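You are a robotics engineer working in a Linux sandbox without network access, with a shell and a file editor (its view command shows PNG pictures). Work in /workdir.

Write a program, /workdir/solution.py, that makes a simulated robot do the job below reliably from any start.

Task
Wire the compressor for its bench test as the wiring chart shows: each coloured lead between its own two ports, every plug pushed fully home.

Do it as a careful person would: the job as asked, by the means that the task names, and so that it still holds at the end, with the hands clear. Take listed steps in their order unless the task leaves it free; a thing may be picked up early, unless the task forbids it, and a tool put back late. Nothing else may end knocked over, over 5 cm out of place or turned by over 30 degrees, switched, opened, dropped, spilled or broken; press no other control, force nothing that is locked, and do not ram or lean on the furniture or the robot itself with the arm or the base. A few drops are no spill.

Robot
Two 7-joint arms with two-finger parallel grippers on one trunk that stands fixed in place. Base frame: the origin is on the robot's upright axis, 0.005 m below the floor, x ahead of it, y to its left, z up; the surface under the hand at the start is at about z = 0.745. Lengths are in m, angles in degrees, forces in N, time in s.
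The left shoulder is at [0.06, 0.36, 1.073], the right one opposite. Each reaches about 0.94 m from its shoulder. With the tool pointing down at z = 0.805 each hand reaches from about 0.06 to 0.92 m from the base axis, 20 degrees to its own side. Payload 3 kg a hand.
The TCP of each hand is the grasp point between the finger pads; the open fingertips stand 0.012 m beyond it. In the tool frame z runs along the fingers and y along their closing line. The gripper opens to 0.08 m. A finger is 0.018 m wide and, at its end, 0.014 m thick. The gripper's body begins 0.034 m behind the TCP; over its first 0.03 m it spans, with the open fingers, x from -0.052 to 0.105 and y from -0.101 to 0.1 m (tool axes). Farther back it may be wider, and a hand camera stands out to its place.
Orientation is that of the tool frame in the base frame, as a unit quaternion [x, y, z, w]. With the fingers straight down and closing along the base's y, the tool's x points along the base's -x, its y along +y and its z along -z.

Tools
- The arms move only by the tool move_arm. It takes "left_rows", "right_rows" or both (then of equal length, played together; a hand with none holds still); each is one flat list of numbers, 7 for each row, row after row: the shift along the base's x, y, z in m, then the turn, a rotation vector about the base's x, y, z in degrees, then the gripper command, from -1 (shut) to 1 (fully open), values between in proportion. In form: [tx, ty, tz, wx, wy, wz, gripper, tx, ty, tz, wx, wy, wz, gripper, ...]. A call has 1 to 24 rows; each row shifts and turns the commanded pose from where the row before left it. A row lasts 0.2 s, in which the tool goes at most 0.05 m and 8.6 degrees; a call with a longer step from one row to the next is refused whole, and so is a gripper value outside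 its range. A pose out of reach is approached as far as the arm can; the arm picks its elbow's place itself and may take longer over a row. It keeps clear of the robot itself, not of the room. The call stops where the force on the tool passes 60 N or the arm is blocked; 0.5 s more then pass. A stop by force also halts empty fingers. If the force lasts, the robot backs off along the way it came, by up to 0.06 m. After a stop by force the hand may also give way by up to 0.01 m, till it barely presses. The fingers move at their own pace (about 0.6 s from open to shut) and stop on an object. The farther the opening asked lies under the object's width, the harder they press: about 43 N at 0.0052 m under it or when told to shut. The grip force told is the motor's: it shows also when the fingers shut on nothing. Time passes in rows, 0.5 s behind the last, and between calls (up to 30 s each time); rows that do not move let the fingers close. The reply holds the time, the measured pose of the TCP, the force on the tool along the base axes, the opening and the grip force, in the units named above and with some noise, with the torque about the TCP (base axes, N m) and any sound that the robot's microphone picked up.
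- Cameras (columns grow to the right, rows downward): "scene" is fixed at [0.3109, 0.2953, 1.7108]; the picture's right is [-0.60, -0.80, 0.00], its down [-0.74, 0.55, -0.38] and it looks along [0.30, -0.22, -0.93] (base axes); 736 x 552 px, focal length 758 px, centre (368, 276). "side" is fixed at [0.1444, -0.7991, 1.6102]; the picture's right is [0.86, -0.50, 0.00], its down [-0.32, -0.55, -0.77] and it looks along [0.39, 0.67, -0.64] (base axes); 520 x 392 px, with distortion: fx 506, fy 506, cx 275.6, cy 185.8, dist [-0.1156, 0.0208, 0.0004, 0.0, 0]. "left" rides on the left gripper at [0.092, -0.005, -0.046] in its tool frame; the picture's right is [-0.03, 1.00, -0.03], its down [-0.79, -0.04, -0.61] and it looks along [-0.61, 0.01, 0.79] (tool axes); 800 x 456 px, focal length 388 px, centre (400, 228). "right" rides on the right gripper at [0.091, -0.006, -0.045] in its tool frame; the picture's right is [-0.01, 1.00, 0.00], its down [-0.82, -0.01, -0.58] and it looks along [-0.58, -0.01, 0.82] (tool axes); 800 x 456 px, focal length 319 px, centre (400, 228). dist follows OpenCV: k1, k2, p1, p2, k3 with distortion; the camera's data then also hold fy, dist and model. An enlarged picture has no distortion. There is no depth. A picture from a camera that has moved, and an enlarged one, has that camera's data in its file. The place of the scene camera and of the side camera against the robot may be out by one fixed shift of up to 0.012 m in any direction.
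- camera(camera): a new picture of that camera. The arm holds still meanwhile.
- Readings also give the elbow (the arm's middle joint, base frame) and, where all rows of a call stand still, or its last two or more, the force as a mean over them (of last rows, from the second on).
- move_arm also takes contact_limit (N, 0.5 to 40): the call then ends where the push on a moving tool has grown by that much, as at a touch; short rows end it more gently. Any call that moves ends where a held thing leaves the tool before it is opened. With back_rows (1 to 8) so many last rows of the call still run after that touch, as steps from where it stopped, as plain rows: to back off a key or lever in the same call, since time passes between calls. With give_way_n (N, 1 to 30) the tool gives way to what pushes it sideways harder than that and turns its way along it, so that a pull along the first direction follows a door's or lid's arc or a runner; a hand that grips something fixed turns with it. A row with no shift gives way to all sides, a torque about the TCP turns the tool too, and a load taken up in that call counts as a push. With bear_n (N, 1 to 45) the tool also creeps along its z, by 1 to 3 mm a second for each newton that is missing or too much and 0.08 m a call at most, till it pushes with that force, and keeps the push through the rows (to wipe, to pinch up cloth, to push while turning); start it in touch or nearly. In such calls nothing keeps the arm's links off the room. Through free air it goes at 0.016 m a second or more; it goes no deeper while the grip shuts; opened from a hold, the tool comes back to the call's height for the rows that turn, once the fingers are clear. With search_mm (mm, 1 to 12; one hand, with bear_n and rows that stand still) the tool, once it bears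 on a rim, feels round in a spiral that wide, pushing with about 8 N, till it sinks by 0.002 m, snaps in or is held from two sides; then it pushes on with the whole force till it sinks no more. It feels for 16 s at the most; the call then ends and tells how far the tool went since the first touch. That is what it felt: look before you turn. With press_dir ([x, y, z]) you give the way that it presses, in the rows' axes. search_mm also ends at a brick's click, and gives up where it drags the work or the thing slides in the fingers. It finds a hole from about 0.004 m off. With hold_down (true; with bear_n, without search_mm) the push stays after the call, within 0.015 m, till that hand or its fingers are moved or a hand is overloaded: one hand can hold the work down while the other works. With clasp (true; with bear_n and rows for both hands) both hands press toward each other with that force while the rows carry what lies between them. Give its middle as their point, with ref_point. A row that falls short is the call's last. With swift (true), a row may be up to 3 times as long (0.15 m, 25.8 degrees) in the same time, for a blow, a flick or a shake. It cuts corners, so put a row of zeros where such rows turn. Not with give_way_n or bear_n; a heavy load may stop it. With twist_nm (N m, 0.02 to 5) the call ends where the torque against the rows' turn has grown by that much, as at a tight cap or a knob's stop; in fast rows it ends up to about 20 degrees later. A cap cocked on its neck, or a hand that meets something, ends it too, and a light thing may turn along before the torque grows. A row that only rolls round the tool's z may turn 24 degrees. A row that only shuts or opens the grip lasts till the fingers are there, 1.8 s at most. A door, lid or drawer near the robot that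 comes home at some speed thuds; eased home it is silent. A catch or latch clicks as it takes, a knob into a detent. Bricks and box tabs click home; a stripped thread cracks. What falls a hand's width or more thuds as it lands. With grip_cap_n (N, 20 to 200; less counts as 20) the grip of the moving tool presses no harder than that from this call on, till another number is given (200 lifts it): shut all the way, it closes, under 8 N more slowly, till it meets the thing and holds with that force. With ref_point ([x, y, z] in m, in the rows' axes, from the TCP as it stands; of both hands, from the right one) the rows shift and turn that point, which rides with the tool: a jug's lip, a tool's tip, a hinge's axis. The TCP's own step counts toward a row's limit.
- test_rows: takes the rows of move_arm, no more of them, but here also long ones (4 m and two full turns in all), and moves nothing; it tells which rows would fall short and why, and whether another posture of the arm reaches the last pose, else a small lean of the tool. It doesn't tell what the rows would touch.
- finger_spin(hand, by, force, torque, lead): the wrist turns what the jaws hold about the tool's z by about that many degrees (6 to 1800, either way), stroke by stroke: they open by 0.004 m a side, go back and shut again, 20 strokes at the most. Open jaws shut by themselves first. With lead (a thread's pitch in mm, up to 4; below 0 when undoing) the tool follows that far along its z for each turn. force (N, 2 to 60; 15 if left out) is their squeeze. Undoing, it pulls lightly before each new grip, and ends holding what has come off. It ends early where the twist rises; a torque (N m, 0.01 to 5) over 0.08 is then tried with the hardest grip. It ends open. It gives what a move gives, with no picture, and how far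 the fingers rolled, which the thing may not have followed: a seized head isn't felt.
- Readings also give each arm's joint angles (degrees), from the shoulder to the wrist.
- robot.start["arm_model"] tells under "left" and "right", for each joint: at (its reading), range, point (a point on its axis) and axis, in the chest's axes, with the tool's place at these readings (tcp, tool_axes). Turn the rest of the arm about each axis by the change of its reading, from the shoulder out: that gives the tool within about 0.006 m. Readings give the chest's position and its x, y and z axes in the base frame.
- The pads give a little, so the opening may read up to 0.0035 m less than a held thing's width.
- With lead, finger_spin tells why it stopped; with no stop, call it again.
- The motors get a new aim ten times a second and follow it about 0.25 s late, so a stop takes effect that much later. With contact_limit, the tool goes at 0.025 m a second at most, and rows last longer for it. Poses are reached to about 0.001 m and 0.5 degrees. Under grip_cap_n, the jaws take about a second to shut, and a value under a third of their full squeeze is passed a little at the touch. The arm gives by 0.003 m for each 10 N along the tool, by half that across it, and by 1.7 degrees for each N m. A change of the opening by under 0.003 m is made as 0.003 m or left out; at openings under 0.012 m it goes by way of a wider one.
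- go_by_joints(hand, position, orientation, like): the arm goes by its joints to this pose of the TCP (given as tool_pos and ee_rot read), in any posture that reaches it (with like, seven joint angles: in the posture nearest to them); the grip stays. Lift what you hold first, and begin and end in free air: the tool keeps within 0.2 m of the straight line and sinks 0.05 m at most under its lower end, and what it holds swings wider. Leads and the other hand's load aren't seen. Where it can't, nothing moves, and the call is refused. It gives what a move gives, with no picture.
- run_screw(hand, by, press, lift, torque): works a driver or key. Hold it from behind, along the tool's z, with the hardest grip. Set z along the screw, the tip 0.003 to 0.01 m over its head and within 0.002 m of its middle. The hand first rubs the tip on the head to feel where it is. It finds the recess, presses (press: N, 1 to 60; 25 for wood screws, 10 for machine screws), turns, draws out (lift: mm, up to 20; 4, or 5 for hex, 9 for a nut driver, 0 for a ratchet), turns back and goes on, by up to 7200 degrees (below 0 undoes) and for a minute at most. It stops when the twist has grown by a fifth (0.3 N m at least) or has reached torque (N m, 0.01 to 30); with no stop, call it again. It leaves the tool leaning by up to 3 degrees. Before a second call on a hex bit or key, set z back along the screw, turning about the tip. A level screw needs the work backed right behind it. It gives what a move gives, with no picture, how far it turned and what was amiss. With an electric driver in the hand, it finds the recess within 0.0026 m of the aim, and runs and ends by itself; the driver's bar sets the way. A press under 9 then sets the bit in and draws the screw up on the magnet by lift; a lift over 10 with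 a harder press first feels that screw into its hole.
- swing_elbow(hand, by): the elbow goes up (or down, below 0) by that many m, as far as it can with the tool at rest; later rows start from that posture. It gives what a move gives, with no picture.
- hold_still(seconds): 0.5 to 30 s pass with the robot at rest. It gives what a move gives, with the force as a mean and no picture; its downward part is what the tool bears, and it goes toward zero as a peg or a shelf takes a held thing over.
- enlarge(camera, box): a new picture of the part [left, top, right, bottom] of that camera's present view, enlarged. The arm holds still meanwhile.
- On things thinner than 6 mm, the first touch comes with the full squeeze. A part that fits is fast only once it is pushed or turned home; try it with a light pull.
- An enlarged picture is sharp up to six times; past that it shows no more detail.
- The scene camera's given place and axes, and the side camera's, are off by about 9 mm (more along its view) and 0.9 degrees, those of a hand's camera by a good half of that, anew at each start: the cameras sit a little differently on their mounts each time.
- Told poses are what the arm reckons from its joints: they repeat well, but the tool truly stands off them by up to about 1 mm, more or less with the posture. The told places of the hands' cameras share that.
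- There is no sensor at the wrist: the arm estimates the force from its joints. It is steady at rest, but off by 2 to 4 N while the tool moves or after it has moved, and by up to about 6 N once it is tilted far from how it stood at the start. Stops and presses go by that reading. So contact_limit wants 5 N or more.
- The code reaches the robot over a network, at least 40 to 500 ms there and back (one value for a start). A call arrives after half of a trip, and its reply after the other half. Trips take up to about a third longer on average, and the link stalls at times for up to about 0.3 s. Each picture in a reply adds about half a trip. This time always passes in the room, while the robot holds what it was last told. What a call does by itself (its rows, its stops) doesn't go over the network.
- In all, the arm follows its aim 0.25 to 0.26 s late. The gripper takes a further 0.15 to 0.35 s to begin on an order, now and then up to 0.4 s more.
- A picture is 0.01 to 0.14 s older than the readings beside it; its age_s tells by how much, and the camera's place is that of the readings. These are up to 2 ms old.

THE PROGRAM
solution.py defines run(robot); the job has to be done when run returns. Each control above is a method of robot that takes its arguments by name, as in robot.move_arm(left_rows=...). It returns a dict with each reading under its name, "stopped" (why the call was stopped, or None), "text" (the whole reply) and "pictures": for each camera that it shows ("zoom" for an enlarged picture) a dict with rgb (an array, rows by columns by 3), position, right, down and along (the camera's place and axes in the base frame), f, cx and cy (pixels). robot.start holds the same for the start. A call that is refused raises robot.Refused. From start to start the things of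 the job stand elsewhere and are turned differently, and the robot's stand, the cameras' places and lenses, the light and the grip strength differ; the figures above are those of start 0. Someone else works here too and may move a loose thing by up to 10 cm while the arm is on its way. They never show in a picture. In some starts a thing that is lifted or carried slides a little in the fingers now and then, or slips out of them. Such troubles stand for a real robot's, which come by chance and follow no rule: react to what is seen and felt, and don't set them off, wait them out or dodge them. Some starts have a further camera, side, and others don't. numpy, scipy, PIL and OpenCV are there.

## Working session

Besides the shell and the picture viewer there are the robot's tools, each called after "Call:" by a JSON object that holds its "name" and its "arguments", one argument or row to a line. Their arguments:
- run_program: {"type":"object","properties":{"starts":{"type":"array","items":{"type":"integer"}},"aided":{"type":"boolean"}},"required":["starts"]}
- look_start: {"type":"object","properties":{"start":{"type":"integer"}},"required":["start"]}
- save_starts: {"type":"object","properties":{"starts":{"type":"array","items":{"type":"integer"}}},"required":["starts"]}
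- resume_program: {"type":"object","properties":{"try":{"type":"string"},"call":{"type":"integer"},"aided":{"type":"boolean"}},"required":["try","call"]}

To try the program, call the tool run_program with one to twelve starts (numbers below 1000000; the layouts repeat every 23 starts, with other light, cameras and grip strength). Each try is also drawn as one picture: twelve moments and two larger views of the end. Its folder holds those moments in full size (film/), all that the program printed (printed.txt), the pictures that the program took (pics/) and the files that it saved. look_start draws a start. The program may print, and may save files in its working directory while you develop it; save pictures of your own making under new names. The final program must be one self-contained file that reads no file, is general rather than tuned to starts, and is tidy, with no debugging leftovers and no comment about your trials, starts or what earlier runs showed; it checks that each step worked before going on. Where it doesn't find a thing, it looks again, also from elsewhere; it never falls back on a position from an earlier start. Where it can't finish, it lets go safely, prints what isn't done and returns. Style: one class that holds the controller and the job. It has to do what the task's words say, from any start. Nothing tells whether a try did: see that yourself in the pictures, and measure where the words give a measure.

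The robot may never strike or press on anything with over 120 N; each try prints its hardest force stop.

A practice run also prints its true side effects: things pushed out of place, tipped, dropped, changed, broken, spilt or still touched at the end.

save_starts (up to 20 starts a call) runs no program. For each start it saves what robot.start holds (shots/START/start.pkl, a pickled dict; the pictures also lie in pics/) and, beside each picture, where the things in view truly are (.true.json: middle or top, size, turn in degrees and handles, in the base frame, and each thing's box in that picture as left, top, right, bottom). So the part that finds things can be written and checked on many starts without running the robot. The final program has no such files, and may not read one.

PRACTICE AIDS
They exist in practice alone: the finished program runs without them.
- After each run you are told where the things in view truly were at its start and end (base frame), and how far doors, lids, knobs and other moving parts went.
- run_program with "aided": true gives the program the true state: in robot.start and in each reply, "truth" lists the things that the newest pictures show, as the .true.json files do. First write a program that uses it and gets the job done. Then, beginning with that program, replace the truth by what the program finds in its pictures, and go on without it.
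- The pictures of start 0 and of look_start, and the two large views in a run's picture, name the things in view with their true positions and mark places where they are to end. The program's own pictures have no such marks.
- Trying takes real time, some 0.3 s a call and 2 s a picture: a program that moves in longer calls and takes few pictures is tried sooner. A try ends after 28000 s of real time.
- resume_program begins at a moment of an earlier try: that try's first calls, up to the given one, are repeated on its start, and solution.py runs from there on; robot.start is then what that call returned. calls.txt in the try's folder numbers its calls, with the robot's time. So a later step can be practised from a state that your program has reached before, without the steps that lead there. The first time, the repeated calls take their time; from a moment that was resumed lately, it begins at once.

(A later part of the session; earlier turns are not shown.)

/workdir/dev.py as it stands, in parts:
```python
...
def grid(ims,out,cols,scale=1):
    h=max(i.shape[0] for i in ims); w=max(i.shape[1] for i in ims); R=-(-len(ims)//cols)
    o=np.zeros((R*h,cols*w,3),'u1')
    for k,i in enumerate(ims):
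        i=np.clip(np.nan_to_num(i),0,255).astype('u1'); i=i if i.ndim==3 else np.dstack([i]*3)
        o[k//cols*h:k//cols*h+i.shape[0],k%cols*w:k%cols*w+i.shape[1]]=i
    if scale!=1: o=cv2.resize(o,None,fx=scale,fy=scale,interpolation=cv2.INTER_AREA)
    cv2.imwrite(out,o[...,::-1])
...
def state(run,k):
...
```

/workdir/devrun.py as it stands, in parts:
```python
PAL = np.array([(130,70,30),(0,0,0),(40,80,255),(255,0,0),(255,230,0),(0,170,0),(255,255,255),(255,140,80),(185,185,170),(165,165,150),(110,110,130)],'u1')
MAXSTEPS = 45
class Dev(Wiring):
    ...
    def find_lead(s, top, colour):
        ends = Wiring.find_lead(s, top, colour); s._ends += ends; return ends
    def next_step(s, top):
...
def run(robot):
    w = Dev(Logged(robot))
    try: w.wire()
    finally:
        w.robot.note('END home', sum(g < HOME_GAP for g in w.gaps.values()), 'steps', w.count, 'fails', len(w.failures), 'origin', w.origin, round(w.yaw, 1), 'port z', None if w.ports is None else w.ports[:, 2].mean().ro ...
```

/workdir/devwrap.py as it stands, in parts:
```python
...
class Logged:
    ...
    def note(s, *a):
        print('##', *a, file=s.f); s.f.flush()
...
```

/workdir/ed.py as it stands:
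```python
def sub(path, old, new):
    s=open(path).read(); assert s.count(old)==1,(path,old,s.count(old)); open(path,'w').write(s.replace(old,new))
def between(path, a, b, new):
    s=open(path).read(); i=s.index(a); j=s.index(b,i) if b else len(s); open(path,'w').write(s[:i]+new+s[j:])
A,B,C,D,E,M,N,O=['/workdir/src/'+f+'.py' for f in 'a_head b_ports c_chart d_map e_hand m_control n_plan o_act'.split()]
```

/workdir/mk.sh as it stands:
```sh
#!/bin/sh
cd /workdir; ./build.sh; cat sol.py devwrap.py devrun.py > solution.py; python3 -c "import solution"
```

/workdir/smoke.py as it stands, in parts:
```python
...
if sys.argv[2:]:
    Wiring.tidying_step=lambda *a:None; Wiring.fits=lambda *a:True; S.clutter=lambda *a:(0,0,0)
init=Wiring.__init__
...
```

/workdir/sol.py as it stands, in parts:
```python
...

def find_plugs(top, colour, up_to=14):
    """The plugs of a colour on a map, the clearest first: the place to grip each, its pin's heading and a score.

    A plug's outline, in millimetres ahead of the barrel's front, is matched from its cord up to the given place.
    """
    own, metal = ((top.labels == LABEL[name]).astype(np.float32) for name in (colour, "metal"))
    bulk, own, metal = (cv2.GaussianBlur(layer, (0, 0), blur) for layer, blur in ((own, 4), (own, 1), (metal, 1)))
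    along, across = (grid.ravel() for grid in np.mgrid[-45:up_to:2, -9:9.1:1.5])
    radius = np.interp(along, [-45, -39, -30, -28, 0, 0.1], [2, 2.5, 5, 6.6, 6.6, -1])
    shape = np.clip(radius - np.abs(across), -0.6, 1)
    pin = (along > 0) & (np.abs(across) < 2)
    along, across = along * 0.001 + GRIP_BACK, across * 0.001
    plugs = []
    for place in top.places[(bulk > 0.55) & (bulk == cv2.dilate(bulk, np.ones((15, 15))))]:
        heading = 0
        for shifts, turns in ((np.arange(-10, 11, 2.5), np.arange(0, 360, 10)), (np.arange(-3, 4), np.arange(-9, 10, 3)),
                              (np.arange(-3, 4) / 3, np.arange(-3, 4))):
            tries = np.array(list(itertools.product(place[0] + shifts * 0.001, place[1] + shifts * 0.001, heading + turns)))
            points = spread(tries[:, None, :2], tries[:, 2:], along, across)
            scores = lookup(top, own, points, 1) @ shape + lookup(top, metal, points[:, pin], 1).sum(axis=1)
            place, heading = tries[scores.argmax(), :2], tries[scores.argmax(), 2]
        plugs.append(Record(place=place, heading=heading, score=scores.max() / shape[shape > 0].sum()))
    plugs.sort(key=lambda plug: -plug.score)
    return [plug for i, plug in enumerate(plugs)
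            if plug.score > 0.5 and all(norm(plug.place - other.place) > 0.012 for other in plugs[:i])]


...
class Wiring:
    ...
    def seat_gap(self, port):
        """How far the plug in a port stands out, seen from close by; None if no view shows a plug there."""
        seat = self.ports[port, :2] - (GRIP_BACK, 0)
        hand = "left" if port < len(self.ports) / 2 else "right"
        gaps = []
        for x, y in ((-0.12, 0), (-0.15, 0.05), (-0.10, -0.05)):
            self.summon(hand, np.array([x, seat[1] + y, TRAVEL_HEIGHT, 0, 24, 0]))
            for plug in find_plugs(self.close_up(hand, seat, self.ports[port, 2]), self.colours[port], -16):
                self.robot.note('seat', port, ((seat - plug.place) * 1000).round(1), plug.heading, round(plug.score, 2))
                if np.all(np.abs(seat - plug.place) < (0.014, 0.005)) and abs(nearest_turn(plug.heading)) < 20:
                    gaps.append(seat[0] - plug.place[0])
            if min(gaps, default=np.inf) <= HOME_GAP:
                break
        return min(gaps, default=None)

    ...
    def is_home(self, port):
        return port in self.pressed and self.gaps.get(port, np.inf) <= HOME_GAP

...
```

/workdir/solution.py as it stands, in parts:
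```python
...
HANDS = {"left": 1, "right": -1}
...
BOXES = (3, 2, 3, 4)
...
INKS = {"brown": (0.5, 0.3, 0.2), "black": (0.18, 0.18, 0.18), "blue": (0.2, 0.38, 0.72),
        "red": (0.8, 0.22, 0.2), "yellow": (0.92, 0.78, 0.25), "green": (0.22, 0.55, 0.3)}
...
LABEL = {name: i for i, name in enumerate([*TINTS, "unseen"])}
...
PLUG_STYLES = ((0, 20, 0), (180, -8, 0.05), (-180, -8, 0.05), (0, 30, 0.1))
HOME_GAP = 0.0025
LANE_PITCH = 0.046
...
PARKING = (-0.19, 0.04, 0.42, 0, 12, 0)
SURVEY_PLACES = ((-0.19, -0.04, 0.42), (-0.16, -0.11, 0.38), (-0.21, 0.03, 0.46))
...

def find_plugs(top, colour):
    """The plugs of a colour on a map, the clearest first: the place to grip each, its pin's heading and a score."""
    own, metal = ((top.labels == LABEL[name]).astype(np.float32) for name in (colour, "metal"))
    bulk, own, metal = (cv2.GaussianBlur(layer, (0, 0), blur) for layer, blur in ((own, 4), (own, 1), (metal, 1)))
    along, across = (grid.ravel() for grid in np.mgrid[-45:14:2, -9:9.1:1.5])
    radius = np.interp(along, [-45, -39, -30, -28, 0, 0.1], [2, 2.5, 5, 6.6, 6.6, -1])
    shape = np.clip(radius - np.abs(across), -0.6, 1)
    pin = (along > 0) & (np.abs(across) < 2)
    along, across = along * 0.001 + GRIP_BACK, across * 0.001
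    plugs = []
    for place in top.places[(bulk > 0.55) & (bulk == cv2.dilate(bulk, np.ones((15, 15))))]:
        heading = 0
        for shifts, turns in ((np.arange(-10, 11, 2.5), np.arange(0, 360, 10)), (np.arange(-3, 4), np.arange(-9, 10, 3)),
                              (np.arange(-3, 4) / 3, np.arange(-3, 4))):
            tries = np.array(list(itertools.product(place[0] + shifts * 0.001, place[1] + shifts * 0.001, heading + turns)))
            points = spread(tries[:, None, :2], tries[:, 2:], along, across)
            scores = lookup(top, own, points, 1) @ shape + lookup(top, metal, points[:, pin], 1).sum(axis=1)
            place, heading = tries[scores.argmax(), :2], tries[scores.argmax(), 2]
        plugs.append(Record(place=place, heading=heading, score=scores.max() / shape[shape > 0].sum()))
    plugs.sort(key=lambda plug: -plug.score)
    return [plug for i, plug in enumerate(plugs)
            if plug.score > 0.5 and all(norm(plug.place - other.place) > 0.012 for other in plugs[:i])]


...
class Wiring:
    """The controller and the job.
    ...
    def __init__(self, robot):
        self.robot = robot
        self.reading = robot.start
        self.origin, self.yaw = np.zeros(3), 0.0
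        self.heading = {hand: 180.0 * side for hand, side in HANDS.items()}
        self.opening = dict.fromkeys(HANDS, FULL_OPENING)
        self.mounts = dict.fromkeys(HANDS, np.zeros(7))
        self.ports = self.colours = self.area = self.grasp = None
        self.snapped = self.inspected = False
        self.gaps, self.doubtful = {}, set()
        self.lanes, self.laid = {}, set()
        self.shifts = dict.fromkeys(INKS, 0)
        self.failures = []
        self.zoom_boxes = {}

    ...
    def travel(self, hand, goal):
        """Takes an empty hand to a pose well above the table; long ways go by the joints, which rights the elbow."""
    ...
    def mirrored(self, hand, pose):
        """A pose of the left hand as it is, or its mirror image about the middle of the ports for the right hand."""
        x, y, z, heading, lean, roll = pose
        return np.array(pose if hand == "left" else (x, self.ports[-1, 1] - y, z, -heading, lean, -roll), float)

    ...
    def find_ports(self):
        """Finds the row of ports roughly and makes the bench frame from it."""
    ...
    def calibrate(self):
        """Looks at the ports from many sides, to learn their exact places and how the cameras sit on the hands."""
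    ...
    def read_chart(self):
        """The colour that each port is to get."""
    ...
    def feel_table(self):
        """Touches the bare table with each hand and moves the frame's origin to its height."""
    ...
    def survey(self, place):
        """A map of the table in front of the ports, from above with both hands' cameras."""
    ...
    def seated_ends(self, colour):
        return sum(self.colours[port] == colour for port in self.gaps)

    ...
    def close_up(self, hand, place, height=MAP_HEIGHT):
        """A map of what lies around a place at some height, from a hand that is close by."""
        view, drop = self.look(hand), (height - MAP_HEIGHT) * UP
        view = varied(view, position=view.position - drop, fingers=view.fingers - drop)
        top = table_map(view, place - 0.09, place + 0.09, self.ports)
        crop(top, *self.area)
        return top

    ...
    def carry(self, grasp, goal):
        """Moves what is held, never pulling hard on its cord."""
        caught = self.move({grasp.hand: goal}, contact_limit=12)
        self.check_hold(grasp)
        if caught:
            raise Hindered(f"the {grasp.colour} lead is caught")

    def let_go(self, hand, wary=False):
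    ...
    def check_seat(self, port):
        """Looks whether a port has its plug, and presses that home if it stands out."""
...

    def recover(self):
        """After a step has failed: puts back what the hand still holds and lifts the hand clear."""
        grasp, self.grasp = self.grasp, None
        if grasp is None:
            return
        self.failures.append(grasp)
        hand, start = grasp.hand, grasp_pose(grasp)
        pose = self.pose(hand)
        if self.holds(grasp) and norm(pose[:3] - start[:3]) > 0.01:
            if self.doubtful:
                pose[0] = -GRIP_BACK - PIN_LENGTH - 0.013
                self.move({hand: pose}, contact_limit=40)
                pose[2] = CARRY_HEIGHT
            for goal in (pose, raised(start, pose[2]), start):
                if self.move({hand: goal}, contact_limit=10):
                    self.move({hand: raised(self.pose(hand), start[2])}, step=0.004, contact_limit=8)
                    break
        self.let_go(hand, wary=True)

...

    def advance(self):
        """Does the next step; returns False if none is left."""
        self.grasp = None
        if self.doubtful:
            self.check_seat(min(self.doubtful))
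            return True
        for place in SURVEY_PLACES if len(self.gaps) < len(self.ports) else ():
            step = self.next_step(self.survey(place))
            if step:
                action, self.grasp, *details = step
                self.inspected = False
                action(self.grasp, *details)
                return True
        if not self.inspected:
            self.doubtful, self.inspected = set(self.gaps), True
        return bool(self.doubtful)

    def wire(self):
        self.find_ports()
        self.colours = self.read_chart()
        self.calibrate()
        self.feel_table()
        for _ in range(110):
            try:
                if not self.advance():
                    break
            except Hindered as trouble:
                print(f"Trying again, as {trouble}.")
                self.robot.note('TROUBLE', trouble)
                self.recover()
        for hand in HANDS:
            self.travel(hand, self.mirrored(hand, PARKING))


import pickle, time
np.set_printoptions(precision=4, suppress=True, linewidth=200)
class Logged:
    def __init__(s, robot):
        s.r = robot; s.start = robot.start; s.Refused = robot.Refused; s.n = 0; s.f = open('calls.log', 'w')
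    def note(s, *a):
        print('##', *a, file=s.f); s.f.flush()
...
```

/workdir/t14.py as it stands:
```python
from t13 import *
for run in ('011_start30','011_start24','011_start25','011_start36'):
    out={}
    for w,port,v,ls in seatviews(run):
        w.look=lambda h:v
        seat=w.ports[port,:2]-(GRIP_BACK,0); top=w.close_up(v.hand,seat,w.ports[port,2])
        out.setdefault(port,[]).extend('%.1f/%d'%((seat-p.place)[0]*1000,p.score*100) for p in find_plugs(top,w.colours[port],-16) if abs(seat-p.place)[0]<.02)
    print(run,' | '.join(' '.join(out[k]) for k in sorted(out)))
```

```bash
cd /workdir && cat > p14.py <<'E'
from ed import *
sub(D,'''def find_plugs(top, colour, up_to=14):
    """The plugs of a colour on a map, the clearest first: the place to grip each, its pin's heading and a score.

    A plug's outline, in millimetres ahead of the barrel's front, is matched from its cord up to the given place.
    """''','''def find_plugs(top, colour):
    """The plugs of a colour on a map, the clearest first: the place to grip each, its pin's heading and a score."""''')
sub(D,'np.mgrid[-45:up_to:2,','np.mgrid[-45:14:2,')
sub(O,'''            for plug in find_plugs(self.close_up(hand, seat, self.ports[port, 2]), self.colours[port], -16):
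''','''            top = self.close_up(hand, seat, self.ports[port, 2])
            # Against the box's shadow the sheen on a dark barrel looks like metal.
            shaded = np.all(np.abs(top.places - self.ports[port, :2]) < (0.018, 0.007), axis=2)
            top.labels[shaded & (top.labels == LABEL["metal"])] = LABEL[self.colours[port]]
            for plug in find_plugs(top, self.colours[port]):
''')
sub(O,'''        if caught:
            raise''','''        if caught:
            self.pressed.clear()
            raise''')
sub(O,'"""Moves what is held, never pulling hard on its cord."""','"""Moves what is held, never pulling hard on its cord; after a tug, no plug is sure to be home any more."""')
sub(O,'''        grasp, self.grasp = self.grasp, None
        if grasp is None:
            return
        self.failures''','''        self.failures''')
sub(O,'def recover(self):','def recover(self, grasp):')
between(O,'    def advance(self):',None,'''    def advance(self):
        """Does the next step; returns False if none is left."""
        if self.grasp:
            self.recover(self.grasp)
            return True
        if self.doubtful:
            self.check_seat(min(self.doubtful))
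            return True
        for place in SURVEY_PLACES if len(self.gaps) < len(self.ports) else ():
            step = self.next_step(self.survey(place))
            if step:
                action, self.grasp, *details = step
                self.inspected = False
                action(self.grasp, *details)
                return True
        if not self.inspected:
            self.doubtful, self.inspected = set(self.gaps), True
        return bool(self.doubtful)

    def wire(self):
        """Gets to know the bench, then works step by step till every plug has been seen home."""
        self.find_ports()
        self.colours = self.read_chart()
        self.calibrate()
        self.feel_table()
        for _ in range(MOST_STEPS):
            try:
                if not self.advance():
                    return
                self.grasp = None
            except (Hindered, self.robot.Refused) as trouble:
                print(f"A step failed and will be tried anew: {trouble}")
                self.robot.note('TROUBLE', trouble)

    def withdraw(self):
        """Lets go of what is still held and takes both hands clear."""
        if self.grasp:
            self.recover(self.grasp)
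        for hand in HANDS if self.ports is not None else ():
            self.travel(hand, self.mirrored(hand, PARKING))

    def do_job(self):
        """Wires the compressor, withdraws and tells what is not done."""
        for part in (self.wire, self.withdraw):
            try:
                part()
            except (Hindered, self.robot.Refused) as trouble:
                print(f"Stopped: {trouble}")
        missing = [str(port + 1) for port in range(sum(BOXES)) if not self.is_home(port)]
        if missing:
            print(f"Not done: no plug is home in ports {', '.join(missing)}, counted from the left.")
        else:
            print("All leads are wired as the chart shows.")


def run(robot):
    Wiring(robot).do_job()
''')
sub(A,'HOME_GAP =','MOST_STEPS = 140\nHOME_GAP =')
sub('/workdir/devrun.py','w.wire()','w.do_job()')
sub('/workdir/devrun.py','MAXSTEPS = 45','MAXSTEPS = 55') if 'MAXSTEPS = 45' in open('/workdir/devrun.py').read() else sub('/workdir/devwrap.py','MAXSTEPS = 45','MAXSTEPS = 55')
E
python3 p14.py; ./mk.sh; sed -i "s/,-16)/)/; s/^        out.setdefault/        top.labels[np.all(np.abs(top.places - w.ports[port, :2]) < (0.018, 0.007), axis=2)\&(top.labels==LABEL['metal'])]=LABEL[w.colours[port]]\n        out.setdefault/" t14.py; python3 t14.py
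cat > t15.py <<'E'
import os,sys
from dev import *
import solution as S
from solution import *
ims=[]
for a in sys.argv[1:]:
    run,ks=a.split(':')
    for k in map(int,ks.split(',')):
        os.chdir('/workdir'); w,top=state(run,k); w.__class__=Dev; w.count=k-1; w.robot.n=0; w.robot.note=print
        if 'laid' in vars(w):
            laid=vars(w).pop('laid'); w._ends=[]
            for c in INKS:
                if w.seated_ends(c)<2:
                    for e in w.find_lead(top,c):
                        if e.port in laid: w.rests[e.port].append(e.place)
        os.chdir('/tmp'); w.next_step(top); ims.append(cv2.imread('map%02d.png'%k)[...,::-1])
grid(ims,'/workdir/v/a.png',3,.55)
E
python3 t15.py 011_start24:5,6,9,15,16,20,21,24,25,30,42 011_start36:40
```

```text
011_start30 0.8/87 1.2/77 | 1.8/84 1.8/86 | 1.8/87 2.0/87 | 2.0/88 1.8/87 | 1.2/87 1.2/87 | 1.2/85 1.2/83 | 1.0/86 1.2/84 | 1.0/87 0.8/86 | 1.8/87 1.8/87 | 1.8/87 1.8/88 1.2/86 1.2/87 | 1.8/86 1.8/86 | 0.8/87 1.0/86
011_start24 0.8/71 0.8/59 | 0.2/87 0.3/86 | 0.2/86 -0.0/86 | 0.8/66 0.8/69 | -0.2/79 -0.2/79 | 1.2/87 1.2/86 | 1.2/87 1.8/87 | 1.2/86 1.0/85 | 0.2/87 0.2/87 | 0.2/84 0.0/81 | 0.8/87 0.8/86 | 0.2/87 -0.0/87
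011_start25 0.2/84 0.2/86 | -0.0/87 1.0/87 | 0.0/87 0.0/87 | 1.0/83 1.0/82 | 0.8/79 0.8/79 | 2.2/85 2.0/86 | 1.8/84 2.2/85 | 1.8/84 1.8/84 | 1.0/83 1.0/85 | 0.8/77 0.8/79 | 1.2/87 1.2/86 | 0.0/86 0.0/86
011_start36 1.2/87 1.0/86 | 1.2/86 1.0/86 | 0.0/83 0.0/83 | 2.0/86 2.0/86 | 2.2/85 2.2/86 | 2.0/86 2.0/86 | 0.2/87 0.2/87 | -0.2/82 -0.2/81 | 0.2/87 0.2/87 | 1.0/87 1.0/87
STEP 5 shift brown left plug at [-0.071  0.007] hd 92 turn 0 lean 0 roll -5 behind 0.00 -> 0 [-0.282  0.076] cpu 3.1
STEP 6 shift brown left plug at [-0.282  0.077] hd 95 turn 0 lean 0 roll 0 behind 0.36 -> 3 [-0.378  0.076] cpu 2.9
STEP 9 shift brown right plug at [-0.281 -0.537] hd -87 turn 0 lean 0 roll 0 behind 0.00 -> 3 [-0.258 -0.296] cpu 2.8
STEP 15 shift blue right plug at [-0.188 -0.401] hd -98 turn 0 lean 0 roll 0 behind 0.00 -> 5 [-0.228 -0.404] cpu 3.0
STEP 16 shift blue left plug at [-0.319 -0.337] hd 39 turn 0 lean 0 roll 0 behind 0.00 -> 1 [-0.192  0.022] cpu 3.2
STEP 20 shift blue left cord at [-0.259 -0.346] hd 151 turn 0 lean 0 roll 0 behind 0.16 -> 1 [-0.132 -0.074] cpu 2.6
STEP 21 plug_in blue left plug at [-0.213 -0.072] hd 193 turn 0 lean 20 roll 0 behind 0.00 -> 1 [-0.    -0.039] cpu 1.9
STEP 24 shift red right cord at [-0.244 -0.479] hd -90 turn 0 lean 0 roll 0 behind 0.06 -> 10 [-0.192 -0.452] cpu 2.2
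STEP 25 shift red left cord at [-0.138 -0.279] hd 110 turn 0 lean 0 roll 0 behind 0.07 -> 6 [-0.282 -0.182] cpu 2.9
STEP 30 shift brown right plug at [-0.261 -0.536] hd -83 turn 0 lean 0 roll 0 behind 0.00 -> 3 [-0.282 -0.296] cpu 2.0
STEP 42 plug_in brown left plug at [-0.308 -0.241] hd 145 turn 0 lean 20 roll 0 behind 0.00 -> 0 [0. 0.] cpu 0.4
STEP 40 shift brown right plug at [-0.229 -0.568] hd -62 turn -180 lean 0 roll 0 behind 0.00 -> 3 [-0.234 -0.302] cpu 0.5
```

View /workdir/v/a.png

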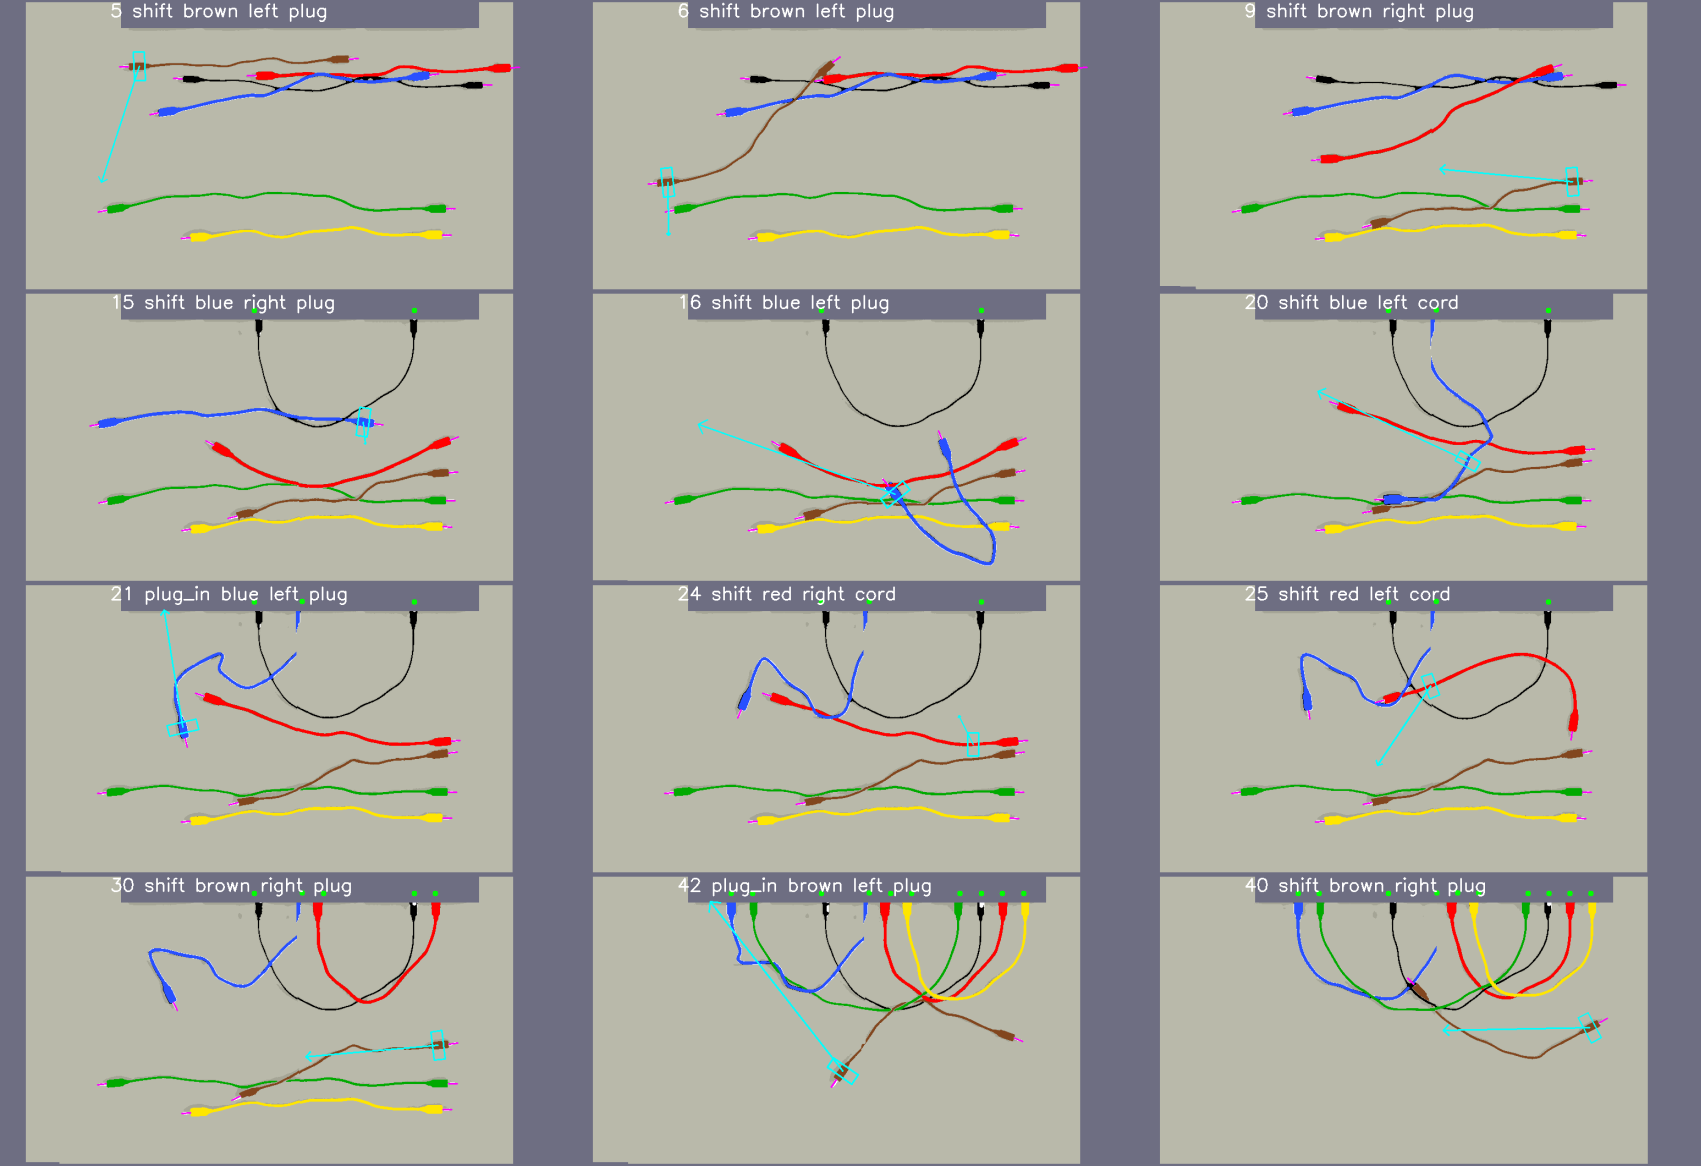

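```bash
cd /workdir && (timeout 280 python3 smoke.py 1 w 2>&1 | tail -5 | cut -c1-200) && (timeout 280 python3 smoke.py 2 2>&1 | tail -5 | cut -c1-200)
```

```text
                 ~~~~~~^^^^^^^^^^
  File "/workdir/solution.py", line 768, in shifting_grasp
    beside, over, _, plugs = clutter(top, option)
    ^^^^^^^^^^^^^^^^^^^^^^
ValueError: not enough values to unpack (expected 4, got 3)
A step failed and will be tried anew: the black lead is not in the fingers
A step failed and will be tried anew: the blue lead is caught
A step failed and will be tried anew: the brown lead is not in the fingers
A step failed and will be tried anew: the blue lead is not in the fingers
Not done: no plug is home in ports 1, 4, 5, 6, 7, 8, 9, 10, 11, 12, counted from the left.
```

```bash
cd /workdir && sed -i 's/lambda \*a:(0,0,0)/lambda *a:(0,0,0,0)/' smoke.py && (timeout 280 python3 smoke.py 1 w 2>&1 | tail -4 | cut -c1-200)
```

```text
A step failed and will be tried anew: the green lead is caught
A step failed and will be tried anew: the green lead is caught
A step failed and will be tried anew: the green lead is caught
Not done: no plug is home in ports 3, 6, 7, counted from the left.
```

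Call:
{"name": "run_program", "arguments": {
  "starts": [46,49,50,51,52,54,55,56]
}}

```text
start 46: the program ran to its end; ended at 1485 s after 920 calls; force stops 0; side effects: none; picture: runs/012_start46/film.png
truly, at the start (base frame, m): brown test lead middle [0.67, 0.202, 0.747]; brown test plug middle [0.679, 0.394, 0.752], turned -6.0 degrees; brown test plug middle [0.661, 0.01, 0.752], turned -4.0 degrees; black test lead middle [0.689, 0.017, 0.747]; black test plug middle [0.729, 0.281, 0.752], turned 9.0 degrees; black test plug middle [0.649, -0.247, 0.752], turned 20.0 degrees; blue test lead middle [0.612, 0.148, 0.747]; blue test plug middle [0.624, 0.39, 0.752], turned 22.0 degrees; blue test plug middle [0.6, -0.094, 0.752], turned 17.0 degrees; red test lead middle [0.586, 0.003, 0.747]; red test plug middle [0.575, 0.225, 0.752], turned 13.0 degrees; red test plug middle [0.597, -0.219, 0.752], turned 16.0 degrees; yellow test lead middle [0.567, 0.177, 0.747]; yellow test plug middle [0.589, 0.398, 0.752], turned 1.0 degrees; yellow test plug middle [0.546, -0.045, 0.752], turned 6.0 degrees; green test lead middle [0.501, 0.122, 0.747]
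truly, at the end (base frame, m): brown test lead middle [0.644, 0.246, 0.763]; brown test plug middle [0.749, 0.325, 0.776], turned -93.0 degrees; brown test plug middle [0.738, 0.159, 0.776], turned -94.0 degrees; black test lead middle [0.604, -0.032, 0.759]; black test plug middle [0.736, 0.117, 0.776], turned 85.0 degrees; black test plug middle [0.719, -0.17, 0.776], turned 87.0 degrees; blue test lead middle [0.647, 0.191, 0.759]; blue test plug middle [0.746, 0.283, 0.776], turned 87.0 degrees; blue test plug middle [0.73, 0.035, 0.776], turned -174.0 degrees; red test lead middle [0.611, -0.101, 0.76]; red test plug middle [0.726, -0.006, 0.776], turned -8.0 degrees; red test plug middle [0.716, -0.212, 0.776], turned -96.0 degrees; yellow test lead middle [0.609, -0.142, 0.761]; yellow test plug middle [0.725, -0.048, 0.776], turned -26.0 degrees; yellow test plug middle [0.713, -0.254, 0.776], turned -91.0 degrees; green test lead middle [0.602, 0.069, 0.759]
A step failed and will be tried anew: something is in the way of the fingers at the brown lead
A step failed and will be tried anew: the blue lead is caught
All leads are wired as the chart shows.

start 49: the program ran to its end; ended at 2138 s after 1118 calls; force stops 0; side effects: none; picture: runs/012_start49/film.png
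truly, at the start (base frame, m): brown test lead middle [0.702, 0.221, 0.748]; brown test plug middle [0.755, 0.402, 0.748], turned 155.0 degrees; brown test plug middle [0.683, 0.033, 0.748], turned -4.0 degrees; black test lead middle [0.691, 0.063, 0.744]; black test plug middle [0.666, 0.326, 0.748], turned 6.0 degrees; black test plug middle [0.72, -0.201, 0.748], turned 13.0 degrees; blue test lead middle [0.718, 0.25, 0.744]; blue test plug middle [0.731, 0.488, 0.748], turned -11.0 degrees; blue test plug middle [0.714, 0.012, 0.748], turned -7.0 degrees; red test lead middle [0.602, 0.038, 0.744]; red test plug middle [0.62, 0.256, 0.748], turned -20.0 degrees; red test plug middle [0.585, -0.181, 0.748], turned -16.0 degrees; yellow test lead middle [0.575, 0.329, 0.745]; yellow test plug middle [0.574, 0.549, 0.748], turned 178.0 degrees; yellow test plug middle [0.579, 0.109, 0.749], turned -76.0 degrees; green test lead middle [0.587, 0.162, 0.745]
truly, at the end (base frame, m): brown test lead middle [0.639, 0.334, 0.751]; brown test plug middle [0.775, 0.39, 0.771], turned 91.0 degrees; brown test plug middle [0.595, 0.171, 0.749], turned -27.0 degrees; black test lead middle [0.666, 0.122, 0.752]; black test plug middle [0.768, 0.187, 0.771], turned -80.0 degrees; black test plug middle [0.716, -0.096, 0.749], turned -175.0 degrees; blue test lead middle [0.627, 0.228, 0.756]; blue test plug middle [0.774, 0.352, 0.771], turned 86.0 degrees; blue test plug middle [0.593, 0.003, 0.749], turned 6.0 degrees; red test lead middle [0.555, 0.113, 0.748]; red test plug middle [0.533, 0.33, 0.748], turned 1.0 degrees; red test plug middle [0.588, -0.102, 0.749], turned -176.0 degrees; yellow test lead middle [0.456, 0.285, 0.744]; yellow test plug middle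 [0.355, 0.48, 0.749], turned 25.0 degrees; yellow test plug middle [0.564, 0.094, 0.749], turned 29.0 degrees; green test lead middle [0.526, 0.209, 0.745]
ill be tried anew: the red lead is no longer where it was
A step failed and will be tried anew: the red lead is no longer where it was
A step failed and will be tried anew: something is in the way of the fingers at the red lead
A step failed and will be tried anew: the green lead is no longer where it was
A step failed and will be tried anew: the green lead is no longer where it was
A step failed and will be tried anew: the black lead is no longer where it was
A step failed and will be tried anew: the black lead is no longer where it was
A step failed and will be tried anew: the black lead is no longer where it was
A step failed and will be tried anew: the brown lead is no longer where it was
A step failed and will be tried anew: the brown lead is no longer where it was
A step failed and will be tried anew: the brown lead is no longer where it was
A step failed and will be tried anew: something is in the way of the fingers at the black lead
A step failed and will be tried anew: something is in the way of the fingers at the black lead
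A step failed and will be tried anew: something is in the way of the fingers at the red lead
A step failed and will be tried anew: the blue lead is no longer where it was
A step failed and will be tried anew: the blue lead is no longer where it was
A step failed and will be tried anew: the blue lead is no longer where it was
A step failed and will be tried anew: the blue lead is no longer where it was
A step failed and will be tried anew: the blue lead is no longer where it was
A step failed and will be tried anew: the blue lead is no longer where it was
A step failed and will be tried anew: the blue lead is no longer where it was
A step failed and will be tried anew: the blue lead is no longer where it was
A step failed and will be tried anew: the blue lead is no longer where it was
A step failed and will be tried anew: the brown lead is no longer where it was
A step failed and will be tried anew: the brown lead is no longer where it was
A step failed and will be tried anew: the black lead is no longer where it was
A step failed and will be tried anew: the black lead is no longer where it was
A step failed and will be tried anew: something is in the way of the fingers at the black lead
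A step failed and will be tried anew: something is in the way of the fingers at the black lead
A step failed and will be tried anew: the red lead is caught
Not done: no plug is home in ports 3, 4, 6, 7, 8, 9, 10, 11, 12, counted from the left.

start 50: the program ran to its end; ended at 1648 s after 974 calls; force stops 0; side effects: none; picture: runs/012_start50/film.png
truly, at the start (base frame, m): brown test lead middle [0.736, 0.141, 0.745]; brown test plug middle [0.7, 0.326, 0.749], turned 4.0 degrees; brown test plug middle [0.771, -0.045, 0.749], turned 6.0 degrees; black test lead middle [0.701, 0.011, 0.747]; black test plug middle [0.65, 0.266, 0.749], turned 20.0 degrees; black test plug middle [0.749, -0.248, 0.749], turned -172.0 degrees; blue test lead middle [0.683, 0.11, 0.746]; blue test plug middle [0.66, 0.343, 0.749], turned 23.0 degrees; blue test plug middle [0.681, -0.128, 0.749], turned 6.0 degrees; red test lead middle [0.648, -0.011, 0.745]; red test plug middle [0.611, 0.205, 0.749], turned 11.0 degrees; red test plug middle [0.686, -0.227, 0.749], turned 11.0 degrees; yellow test lead middle [0.529, 0.12, 0.745]; yellow test plug middle [0.465, 0.329, 0.749], turned 18.0 degrees; yellow test plug middle [0.594, -0.09, 0.749], turned 19.0 degrees; green test lead middle [0.577, 0.155, 0.745]
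truly, at the end (base frame, m): brown test lead middle [0.668, 0.267, 0.759]; brown test plug middle [0.758, 0.355, 0.771], turned -7.0 degrees; brown test plug middle [0.769, 0.192, 0.771], turned 98.0 degrees; black test lead middle [0.693, 0.049, 0.754]; black test plug middle [0.771, 0.155, 0.771], turned -127.0 degrees; black test plug middle [0.791, -0.137, 0.771], turned 93.0 degrees; blue test lead middle [0.681, 0.152, 0.756]; blue test plug middle [0.76, 0.318, 0.771], turned -86.0 degrees; blue test plug middle [0.779, 0.066, 0.771], turned -86.0 degrees; red test lead middle [0.68, -0.077, 0.755]; red test plug middle [0.782, 0.029, 0.771], turned 90.0 degrees; red test plug middle [0.793, -0.174, 0.771], turned -105.0 degrees; yellow test lead middle [0.682, -0.113, 0.758]; yellow test plug middle [0.784, -0.008, 0.771], turned -69.0 degrees; yellow test plug middle [0.795, -0.211, 0.771], turned -50.0 degrees; green test lead middle [0.65, 0.085, 0.755]
A step failed and will be tried anew: something is in the way of the fingers at the brown lead
A step failed and will be tried anew: the black lead is not in the fingers
A step failed and will be tried anew: the blue plug did not find its port
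All leads are wired as the chart shows.

start 51: the program ran to its end; ended at 1411 s after 783 calls; force stops 0; side effects: none; picture: runs/012_start51/film.png
truly, at the start (base frame, m): brown test lead middle [0.725, 0.224, 0.748]; brown test plug middle [0.702, 0.412, 0.748], turned -173.0 degrees; brown test plug middle [0.738, 0.035, 0.748], turned -4.0 degrees; black test lead middle [0.714, 0.07, 0.745]; black test plug middle [0.756, 0.33, 0.748], turned -176.0 degrees; black test plug middle [0.681, -0.191, 0.748], turned 0.0 degrees; blue test lead middle [0.714, 0.185, 0.747]; blue test plug middle [0.744, 0.422, 0.748], turned -10.0 degrees; blue test plug middle [0.713, -0.054, 0.749], turned -86.0 degrees; red test lead middle [0.61, -0.048, 0.744]; red test plug middle [0.606, 0.171, 0.748], turned 2.0 degrees; red test plug middle [0.614, -0.267, 0.748], turned 4.0 degrees; yellow test lead middle [0.551, 0.225, 0.744]; yellow test plug middle [0.54, 0.444, 0.748], turned 4.0 degrees; yellow test plug middle [0.563, 0.006, 0.748], turned 5.0 degrees; green test lead middle [0.53, 0.045, 0.744]
truly, at the end (base frame, m): brown test lead middle [0.668, 0.239, 0.761]; brown test plug middle [0.763, 0.322, 0.77], turned 90.0 degrees; brown test plug middle [0.765, 0.159, 0.77], turned 91.0 degrees; black test lead middle [0.646, -0.023, 0.752]; black test plug middle [0.766, 0.122, 0.77], turned -12.0 degrees; black test plug middle [0.77, -0.171, 0.77], turned 109.0 degrees; blue test lead middle [0.654, 0.145, 0.756]; blue test plug middle [0.763, 0.285, 0.77], turned -89.0 degrees; blue test plug middle [0.769, 0.032, 0.77], turned -89.0 degrees; red test lead middle [0.662, -0.106, 0.755]; red test plug middle [0.769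, -0.005, 0.77], turned -30.0 degrees; red test plug middle [0.771, -0.208, 0.77], turned -96.0 degrees; yellow test lead middle [0.662, -0.142, 0.756]; yellow test plug middle [0.769, -0.042, 0.77], turned -19.0 degrees; yellow test plug middle [0.771, -0.245, 0.77], turned -98.0 degrees; green test lead middle [0.639, 0.059, 0.757]
All leads are wired as the chart shows.

start 52: the program ran to its end; ended at 1505 s after 904 calls; force stops 0; side effects: none; picture: runs/012_start52/film.png
truly, at the start (base frame, m): brown test lead middle [0.736, 0.073, 0.753]; brown test plug middle [0.73, 0.262, 0.755], turned 0.0 degrees; brown test plug middle [0.731, -0.116, 0.755], turned 175.0 degrees; black test lead middle [0.747, 0.105, 0.751]; black test plug middle [0.804, 0.362, 0.755], turned -16.0 degrees; black test plug middle [0.677, -0.147, 0.755], turned 172.0 degrees; blue test lead middle [0.66, 0.076, 0.752]; blue test plug middle [0.681, 0.314, 0.755], turned 2.0 degrees; blue test plug middle [0.64, -0.163, 0.755], turned 86.0 degrees; red test lead middle [0.624, -0.081, 0.752]; red test plug middle [0.621, 0.138, 0.755], turned 4.0 degrees; red test plug middle [0.628, -0.301, 0.755], turned 4.0 degrees; yellow test lead middle [0.604, 0.165, 0.753]; yellow test plug middle [0.613, 0.384, 0.756], turned 175.0 degrees; yellow test plug middle [0.632, -0.048, 0.756], turned 22.0 degrees; green test lead middle [0.577, -0.072, 0.753]
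truly, at the end (base frame, m): brown test lead middle [0.688, 0.191, 0.762]; brown test plug middle [0.786, 0.281, 0.777], turned -58.0 degrees; brown test plug middle [0.779, 0.117, 0.777], turned 144.0 degrees; black test lead middle [0.672, -0.026, 0.76]; black test plug middle [0.776, 0.08, 0.777], turned 83.0 degrees; black test plug middle [0.764, -0.212, 0.777], turned 141.0 degrees; blue test lead middle [0.666, 0.122, 0.762]; blue test plug middle [0.784, 0.243, 0.777], turned -31.0 degrees; blue test plug middle [0.776, -0.009, 0.777], turned -94.0 degrees; red test lead middle [0.66, -0.142, 0.761]; red test plug middle [0.773, -0.047, 0.777], turned 64.0 degrees; red test plug middle [0.763, -0.25, 0.777], turned -102.0 degrees; yellow test lead middle [0.661, -0.173, 0.765]; yellow test plug middle [0.771, -0.084, 0.777], turned 85.0 degrees; yellow test plug middle [0.762, -0.288, 0.777], turned 80.0 degrees; green test lead middle [0.649, 0.024, 0.763]
A step failed and will be tried anew: the brown lead is no longer where it was
All leads are wired as the chart shows.

start 54: the program ran to its end; ended at 1630 s after 955 calls; force stops 0; side effects: none; picture: runs/012_start54/film.png
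truly, at the start (base frame, m): brown test lead middle [0.746, 0.208, 0.739]; brown test plug middle [0.756, 0.398, 0.742], turned 173.0 degrees; brown test plug middle [0.716, 0.021, 0.742], turned -19.0 degrees; black test lead middle [0.698, 0.002, 0.738]; black test plug middle [0.723, 0.265, 0.742], turned 155.0 degrees; black test plug middle [0.678, -0.263, 0.742], turned -7.0 degrees; blue test lead middle [0.71, 0.125, 0.739]; blue test plug middle [0.658, 0.352, 0.742], turned 177.0 degrees; blue test plug middle [0.739, -0.099, 0.742], turned -18.0 degrees; red test lead middle [0.525, 0.017, 0.738]; red test plug middle [0.477, 0.234, 0.742], turned 13.0 degrees; red test plug middle [0.572, -0.199, 0.742], turned -74.0 degrees; yellow test lead middle [0.593, 0.137, 0.739]; yellow test plug middle [0.607, 0.357, 0.742], turned -3.0 degrees; yellow test plug middle [0.581, -0.083, 0.742], turned 179.0 degrees; green test lead middle [0.57, -0.038, 0.738]
truly, at the end (base frame, m): brown test lead middle [0.653, 0.238, 0.753]; brown test plug middle [0.749, 0.322, 0.766], turned 91.0 degrees; brown test plug middle [0.752, 0.157, 0.766], turned 92.0 degrees; black test lead middle [0.634, -0.025, 0.745]; black test plug middle [0.753, 0.116, 0.766], turned 78.0 degrees; black test plug middle [0.76, -0.173, 0.766], turned -94.0 degrees; blue test lead middle [0.638, 0.156, 0.748]; blue test plug middle [0.75, 0.281, 0.766], turned 88.0 degrees; blue test plug middle [0.755, 0.032, 0.766], turned -93.0 degrees; red test lead middle [0.648, -0.111, 0.751]; red test plug middle [0.755, -0.009, 0.766], turned -26.0 degrees; red test plug middle [0.761, -0.214, 0.766], turned -74.0 degrees; yellow test lead middle [0.66, -0.131, 0.75]; yellow test plug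 middle [0.757, -0.05, 0.766], turned 87.0 degrees; yellow test plug middle [0.762, -0.255, 0.766], turned 93.0 degrees; green test lead middle [0.633, 0.035, 0.749]
A step failed and will be tried anew: stopped in row 7 (left hand): the arm was blocked; the commanded pose is now the measured one
A step failed and will be tried anew: stopped in row 3 (left hand): the arm was blocked; the commanded pose is now the measured one
A step failed and will be tried anew: something is in the way of the fingers at the blue lead
A step failed and will be tried anew: the blue lead is caught
All leads are wired as the chart shows.

start 55: the program ran to its end; ended at 1434 s after 834 calls; force stops 0; side effects: none; picture: runs/012_start55/film.png
truly, at the start (base frame, m): brown test lead middle [0.721, 0.275, 0.738]; brown test plug middle [0.704, 0.463, 0.742], turned -8.0 degrees; brown test plug middle [0.742, 0.087, 0.742], turned -5.0 degrees; black test lead middle [0.682, 0.07, 0.741]; black test plug middle [0.667, 0.335, 0.742], turned 0.0 degrees; black test plug middle [0.67, -0.193, 0.742], turned 170.0 degrees; blue test lead middle [0.701, 0.117, 0.739]; blue test plug middle [0.748, 0.353, 0.742], turned -16.0 degrees; blue test plug middle [0.648, -0.117, 0.742], turned 172.0 degrees; red test lead middle [0.595, 0.026, 0.738]; red test plug middle [0.598, 0.247, 0.742], turned -179.0 degrees; red test plug middle [0.592, -0.196, 0.742], turned 15.0 degrees; yellow test lead middle [0.536, 0.132, 0.739]; yellow test plug middle [0.48, 0.346, 0.742], turned 21.0 degrees; yellow test plug middle [0.583, -0.083, 0.743], turned -121.0 degrees; green test lead middle [0.596, 0.199, 0.739]
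truly, at the end (base frame, m): brown test lead middle [0.656, 0.267, 0.753]; brown test plug middle [0.748, 0.355, 0.766], turned 93.0 degrees; brown test plug middle [0.757, 0.19, 0.766], turned 92.0 degrees; black test lead middle [0.642, 0.002, 0.747]; black test plug middle [0.759, 0.15, 0.766], turned 85.0 degrees; black test plug middle [0.773, -0.139, 0.766], turned 175.0 degrees; blue test lead middle [0.642, 0.183, 0.748]; blue test plug middle [0.751, 0.315, 0.766], turned 92.0 degrees; blue test plug middle [0.763, 0.066, 0.766], turned 93.0 degrees; red test lead middle [0.66, -0.082, 0.75]; red test plug middle [0.765, 0.025, 0.766], turned -77.0 degrees; red test plug middle [0.775, -0.18, 0.766], turned -89.0 degrees; yellow test lead middle [0.661, -0.12, 0.752]; yellow test plug middle [0.767, -0.016, 0.766], turned 67.0 degrees; yellow test plug middle [0.777, -0.22, 0.766], turned -89.0 degrees; green test lead middle [0.632, 0.082, 0.749]
A step failed and will be tried anew: the brown lead is no longer where it was
A step failed and will be tried anew: the brown lead is no longer where it was
All leads are wired as the chart shows.

start 56: the program ran to its end; ended at 1382 s after 783 calls; force stops 1, the hardest at 75 N; side effects: none; picture: runs/012_start56/film.png
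truly, at the start (base frame, m): brown test lead middle [0.722, 0.155, 0.741]; brown test plug middle [0.728, 0.347, 0.745], turned -3.0 degrees; brown test plug middle [0.716, -0.037, 0.745], turned -2.0 degrees; black test lead middle [0.745, 0.0, 0.741]; black test plug middle [0.759, 0.267, 0.745], turned 11.0 degrees; black test plug middle [0.731, -0.266, 0.745], turned 22.0 degrees; blue test lead middle [0.659, 0.139, 0.741]; blue test plug middle [0.663, 0.381, 0.745], turned 15.0 degrees; blue test plug middle [0.655, -0.102, 0.745], turned 14.0 degrees; red test lead middle [0.6, -0.017, 0.741]; red test plug middle [0.614, 0.203, 0.745], turned 180.0 degrees; red test plug middle [0.587, -0.239, 0.745], turned -10.0 degrees; yellow test lead middle [0.597, 0.111, 0.743]; yellow test plug middle [0.606, 0.332, 0.745], turned -4.0 degrees; yellow test plug middle [0.576, -0.11, 0.745], turned 175.0 degrees; green test lead middle [0.573, -0.006, 0.741]
truly, at the end (base frame, m): brown test lead middle [0.688, 0.226, 0.753]; brown test plug middle [0.789, 0.305, 0.769], turned -92.0 degrees; brown test plug middle [0.783, 0.139, 0.769], turned -94.0 degrees; black test lead middle [0.656, -0.05, 0.749]; black test plug middle [0.782, 0.098, 0.769], turned -84.0 degrees; black test plug middle [0.772, -0.19, 0.769], turned 91.0 degrees; blue test lead middle [0.666, 0.143, 0.752]; blue test plug middle [0.787, 0.264, 0.769], turned -83.0 degrees; blue test plug middle [0.777, 0.015, 0.769], turned -125.0 degrees; red test lead middle [0.664, -0.123, 0.752]; red test plug middle [0.777, -0.026, 0.769], turned -35.0 degrees; red test plug middle [0.77, -0.231, 0.769], turned -96.0 degrees; yellow test lead middle [0.662, -0.164, 0.753]; yellow test plug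 middle [0.776, -0.067, 0.769], turned 56.0 degrees; yellow test plug middle [0.769, -0.272, 0.769], turned -72.0 degrees; green test lead middle [0.648, 0.043, 0.752]
A step failed and will be tried anew: stopped in row 2 (right hand): the force on the tool passed its limit at 75 N (the readings are from after the stop); the commanded pose is now the measured one
All leads are wired as the chart shows.
```

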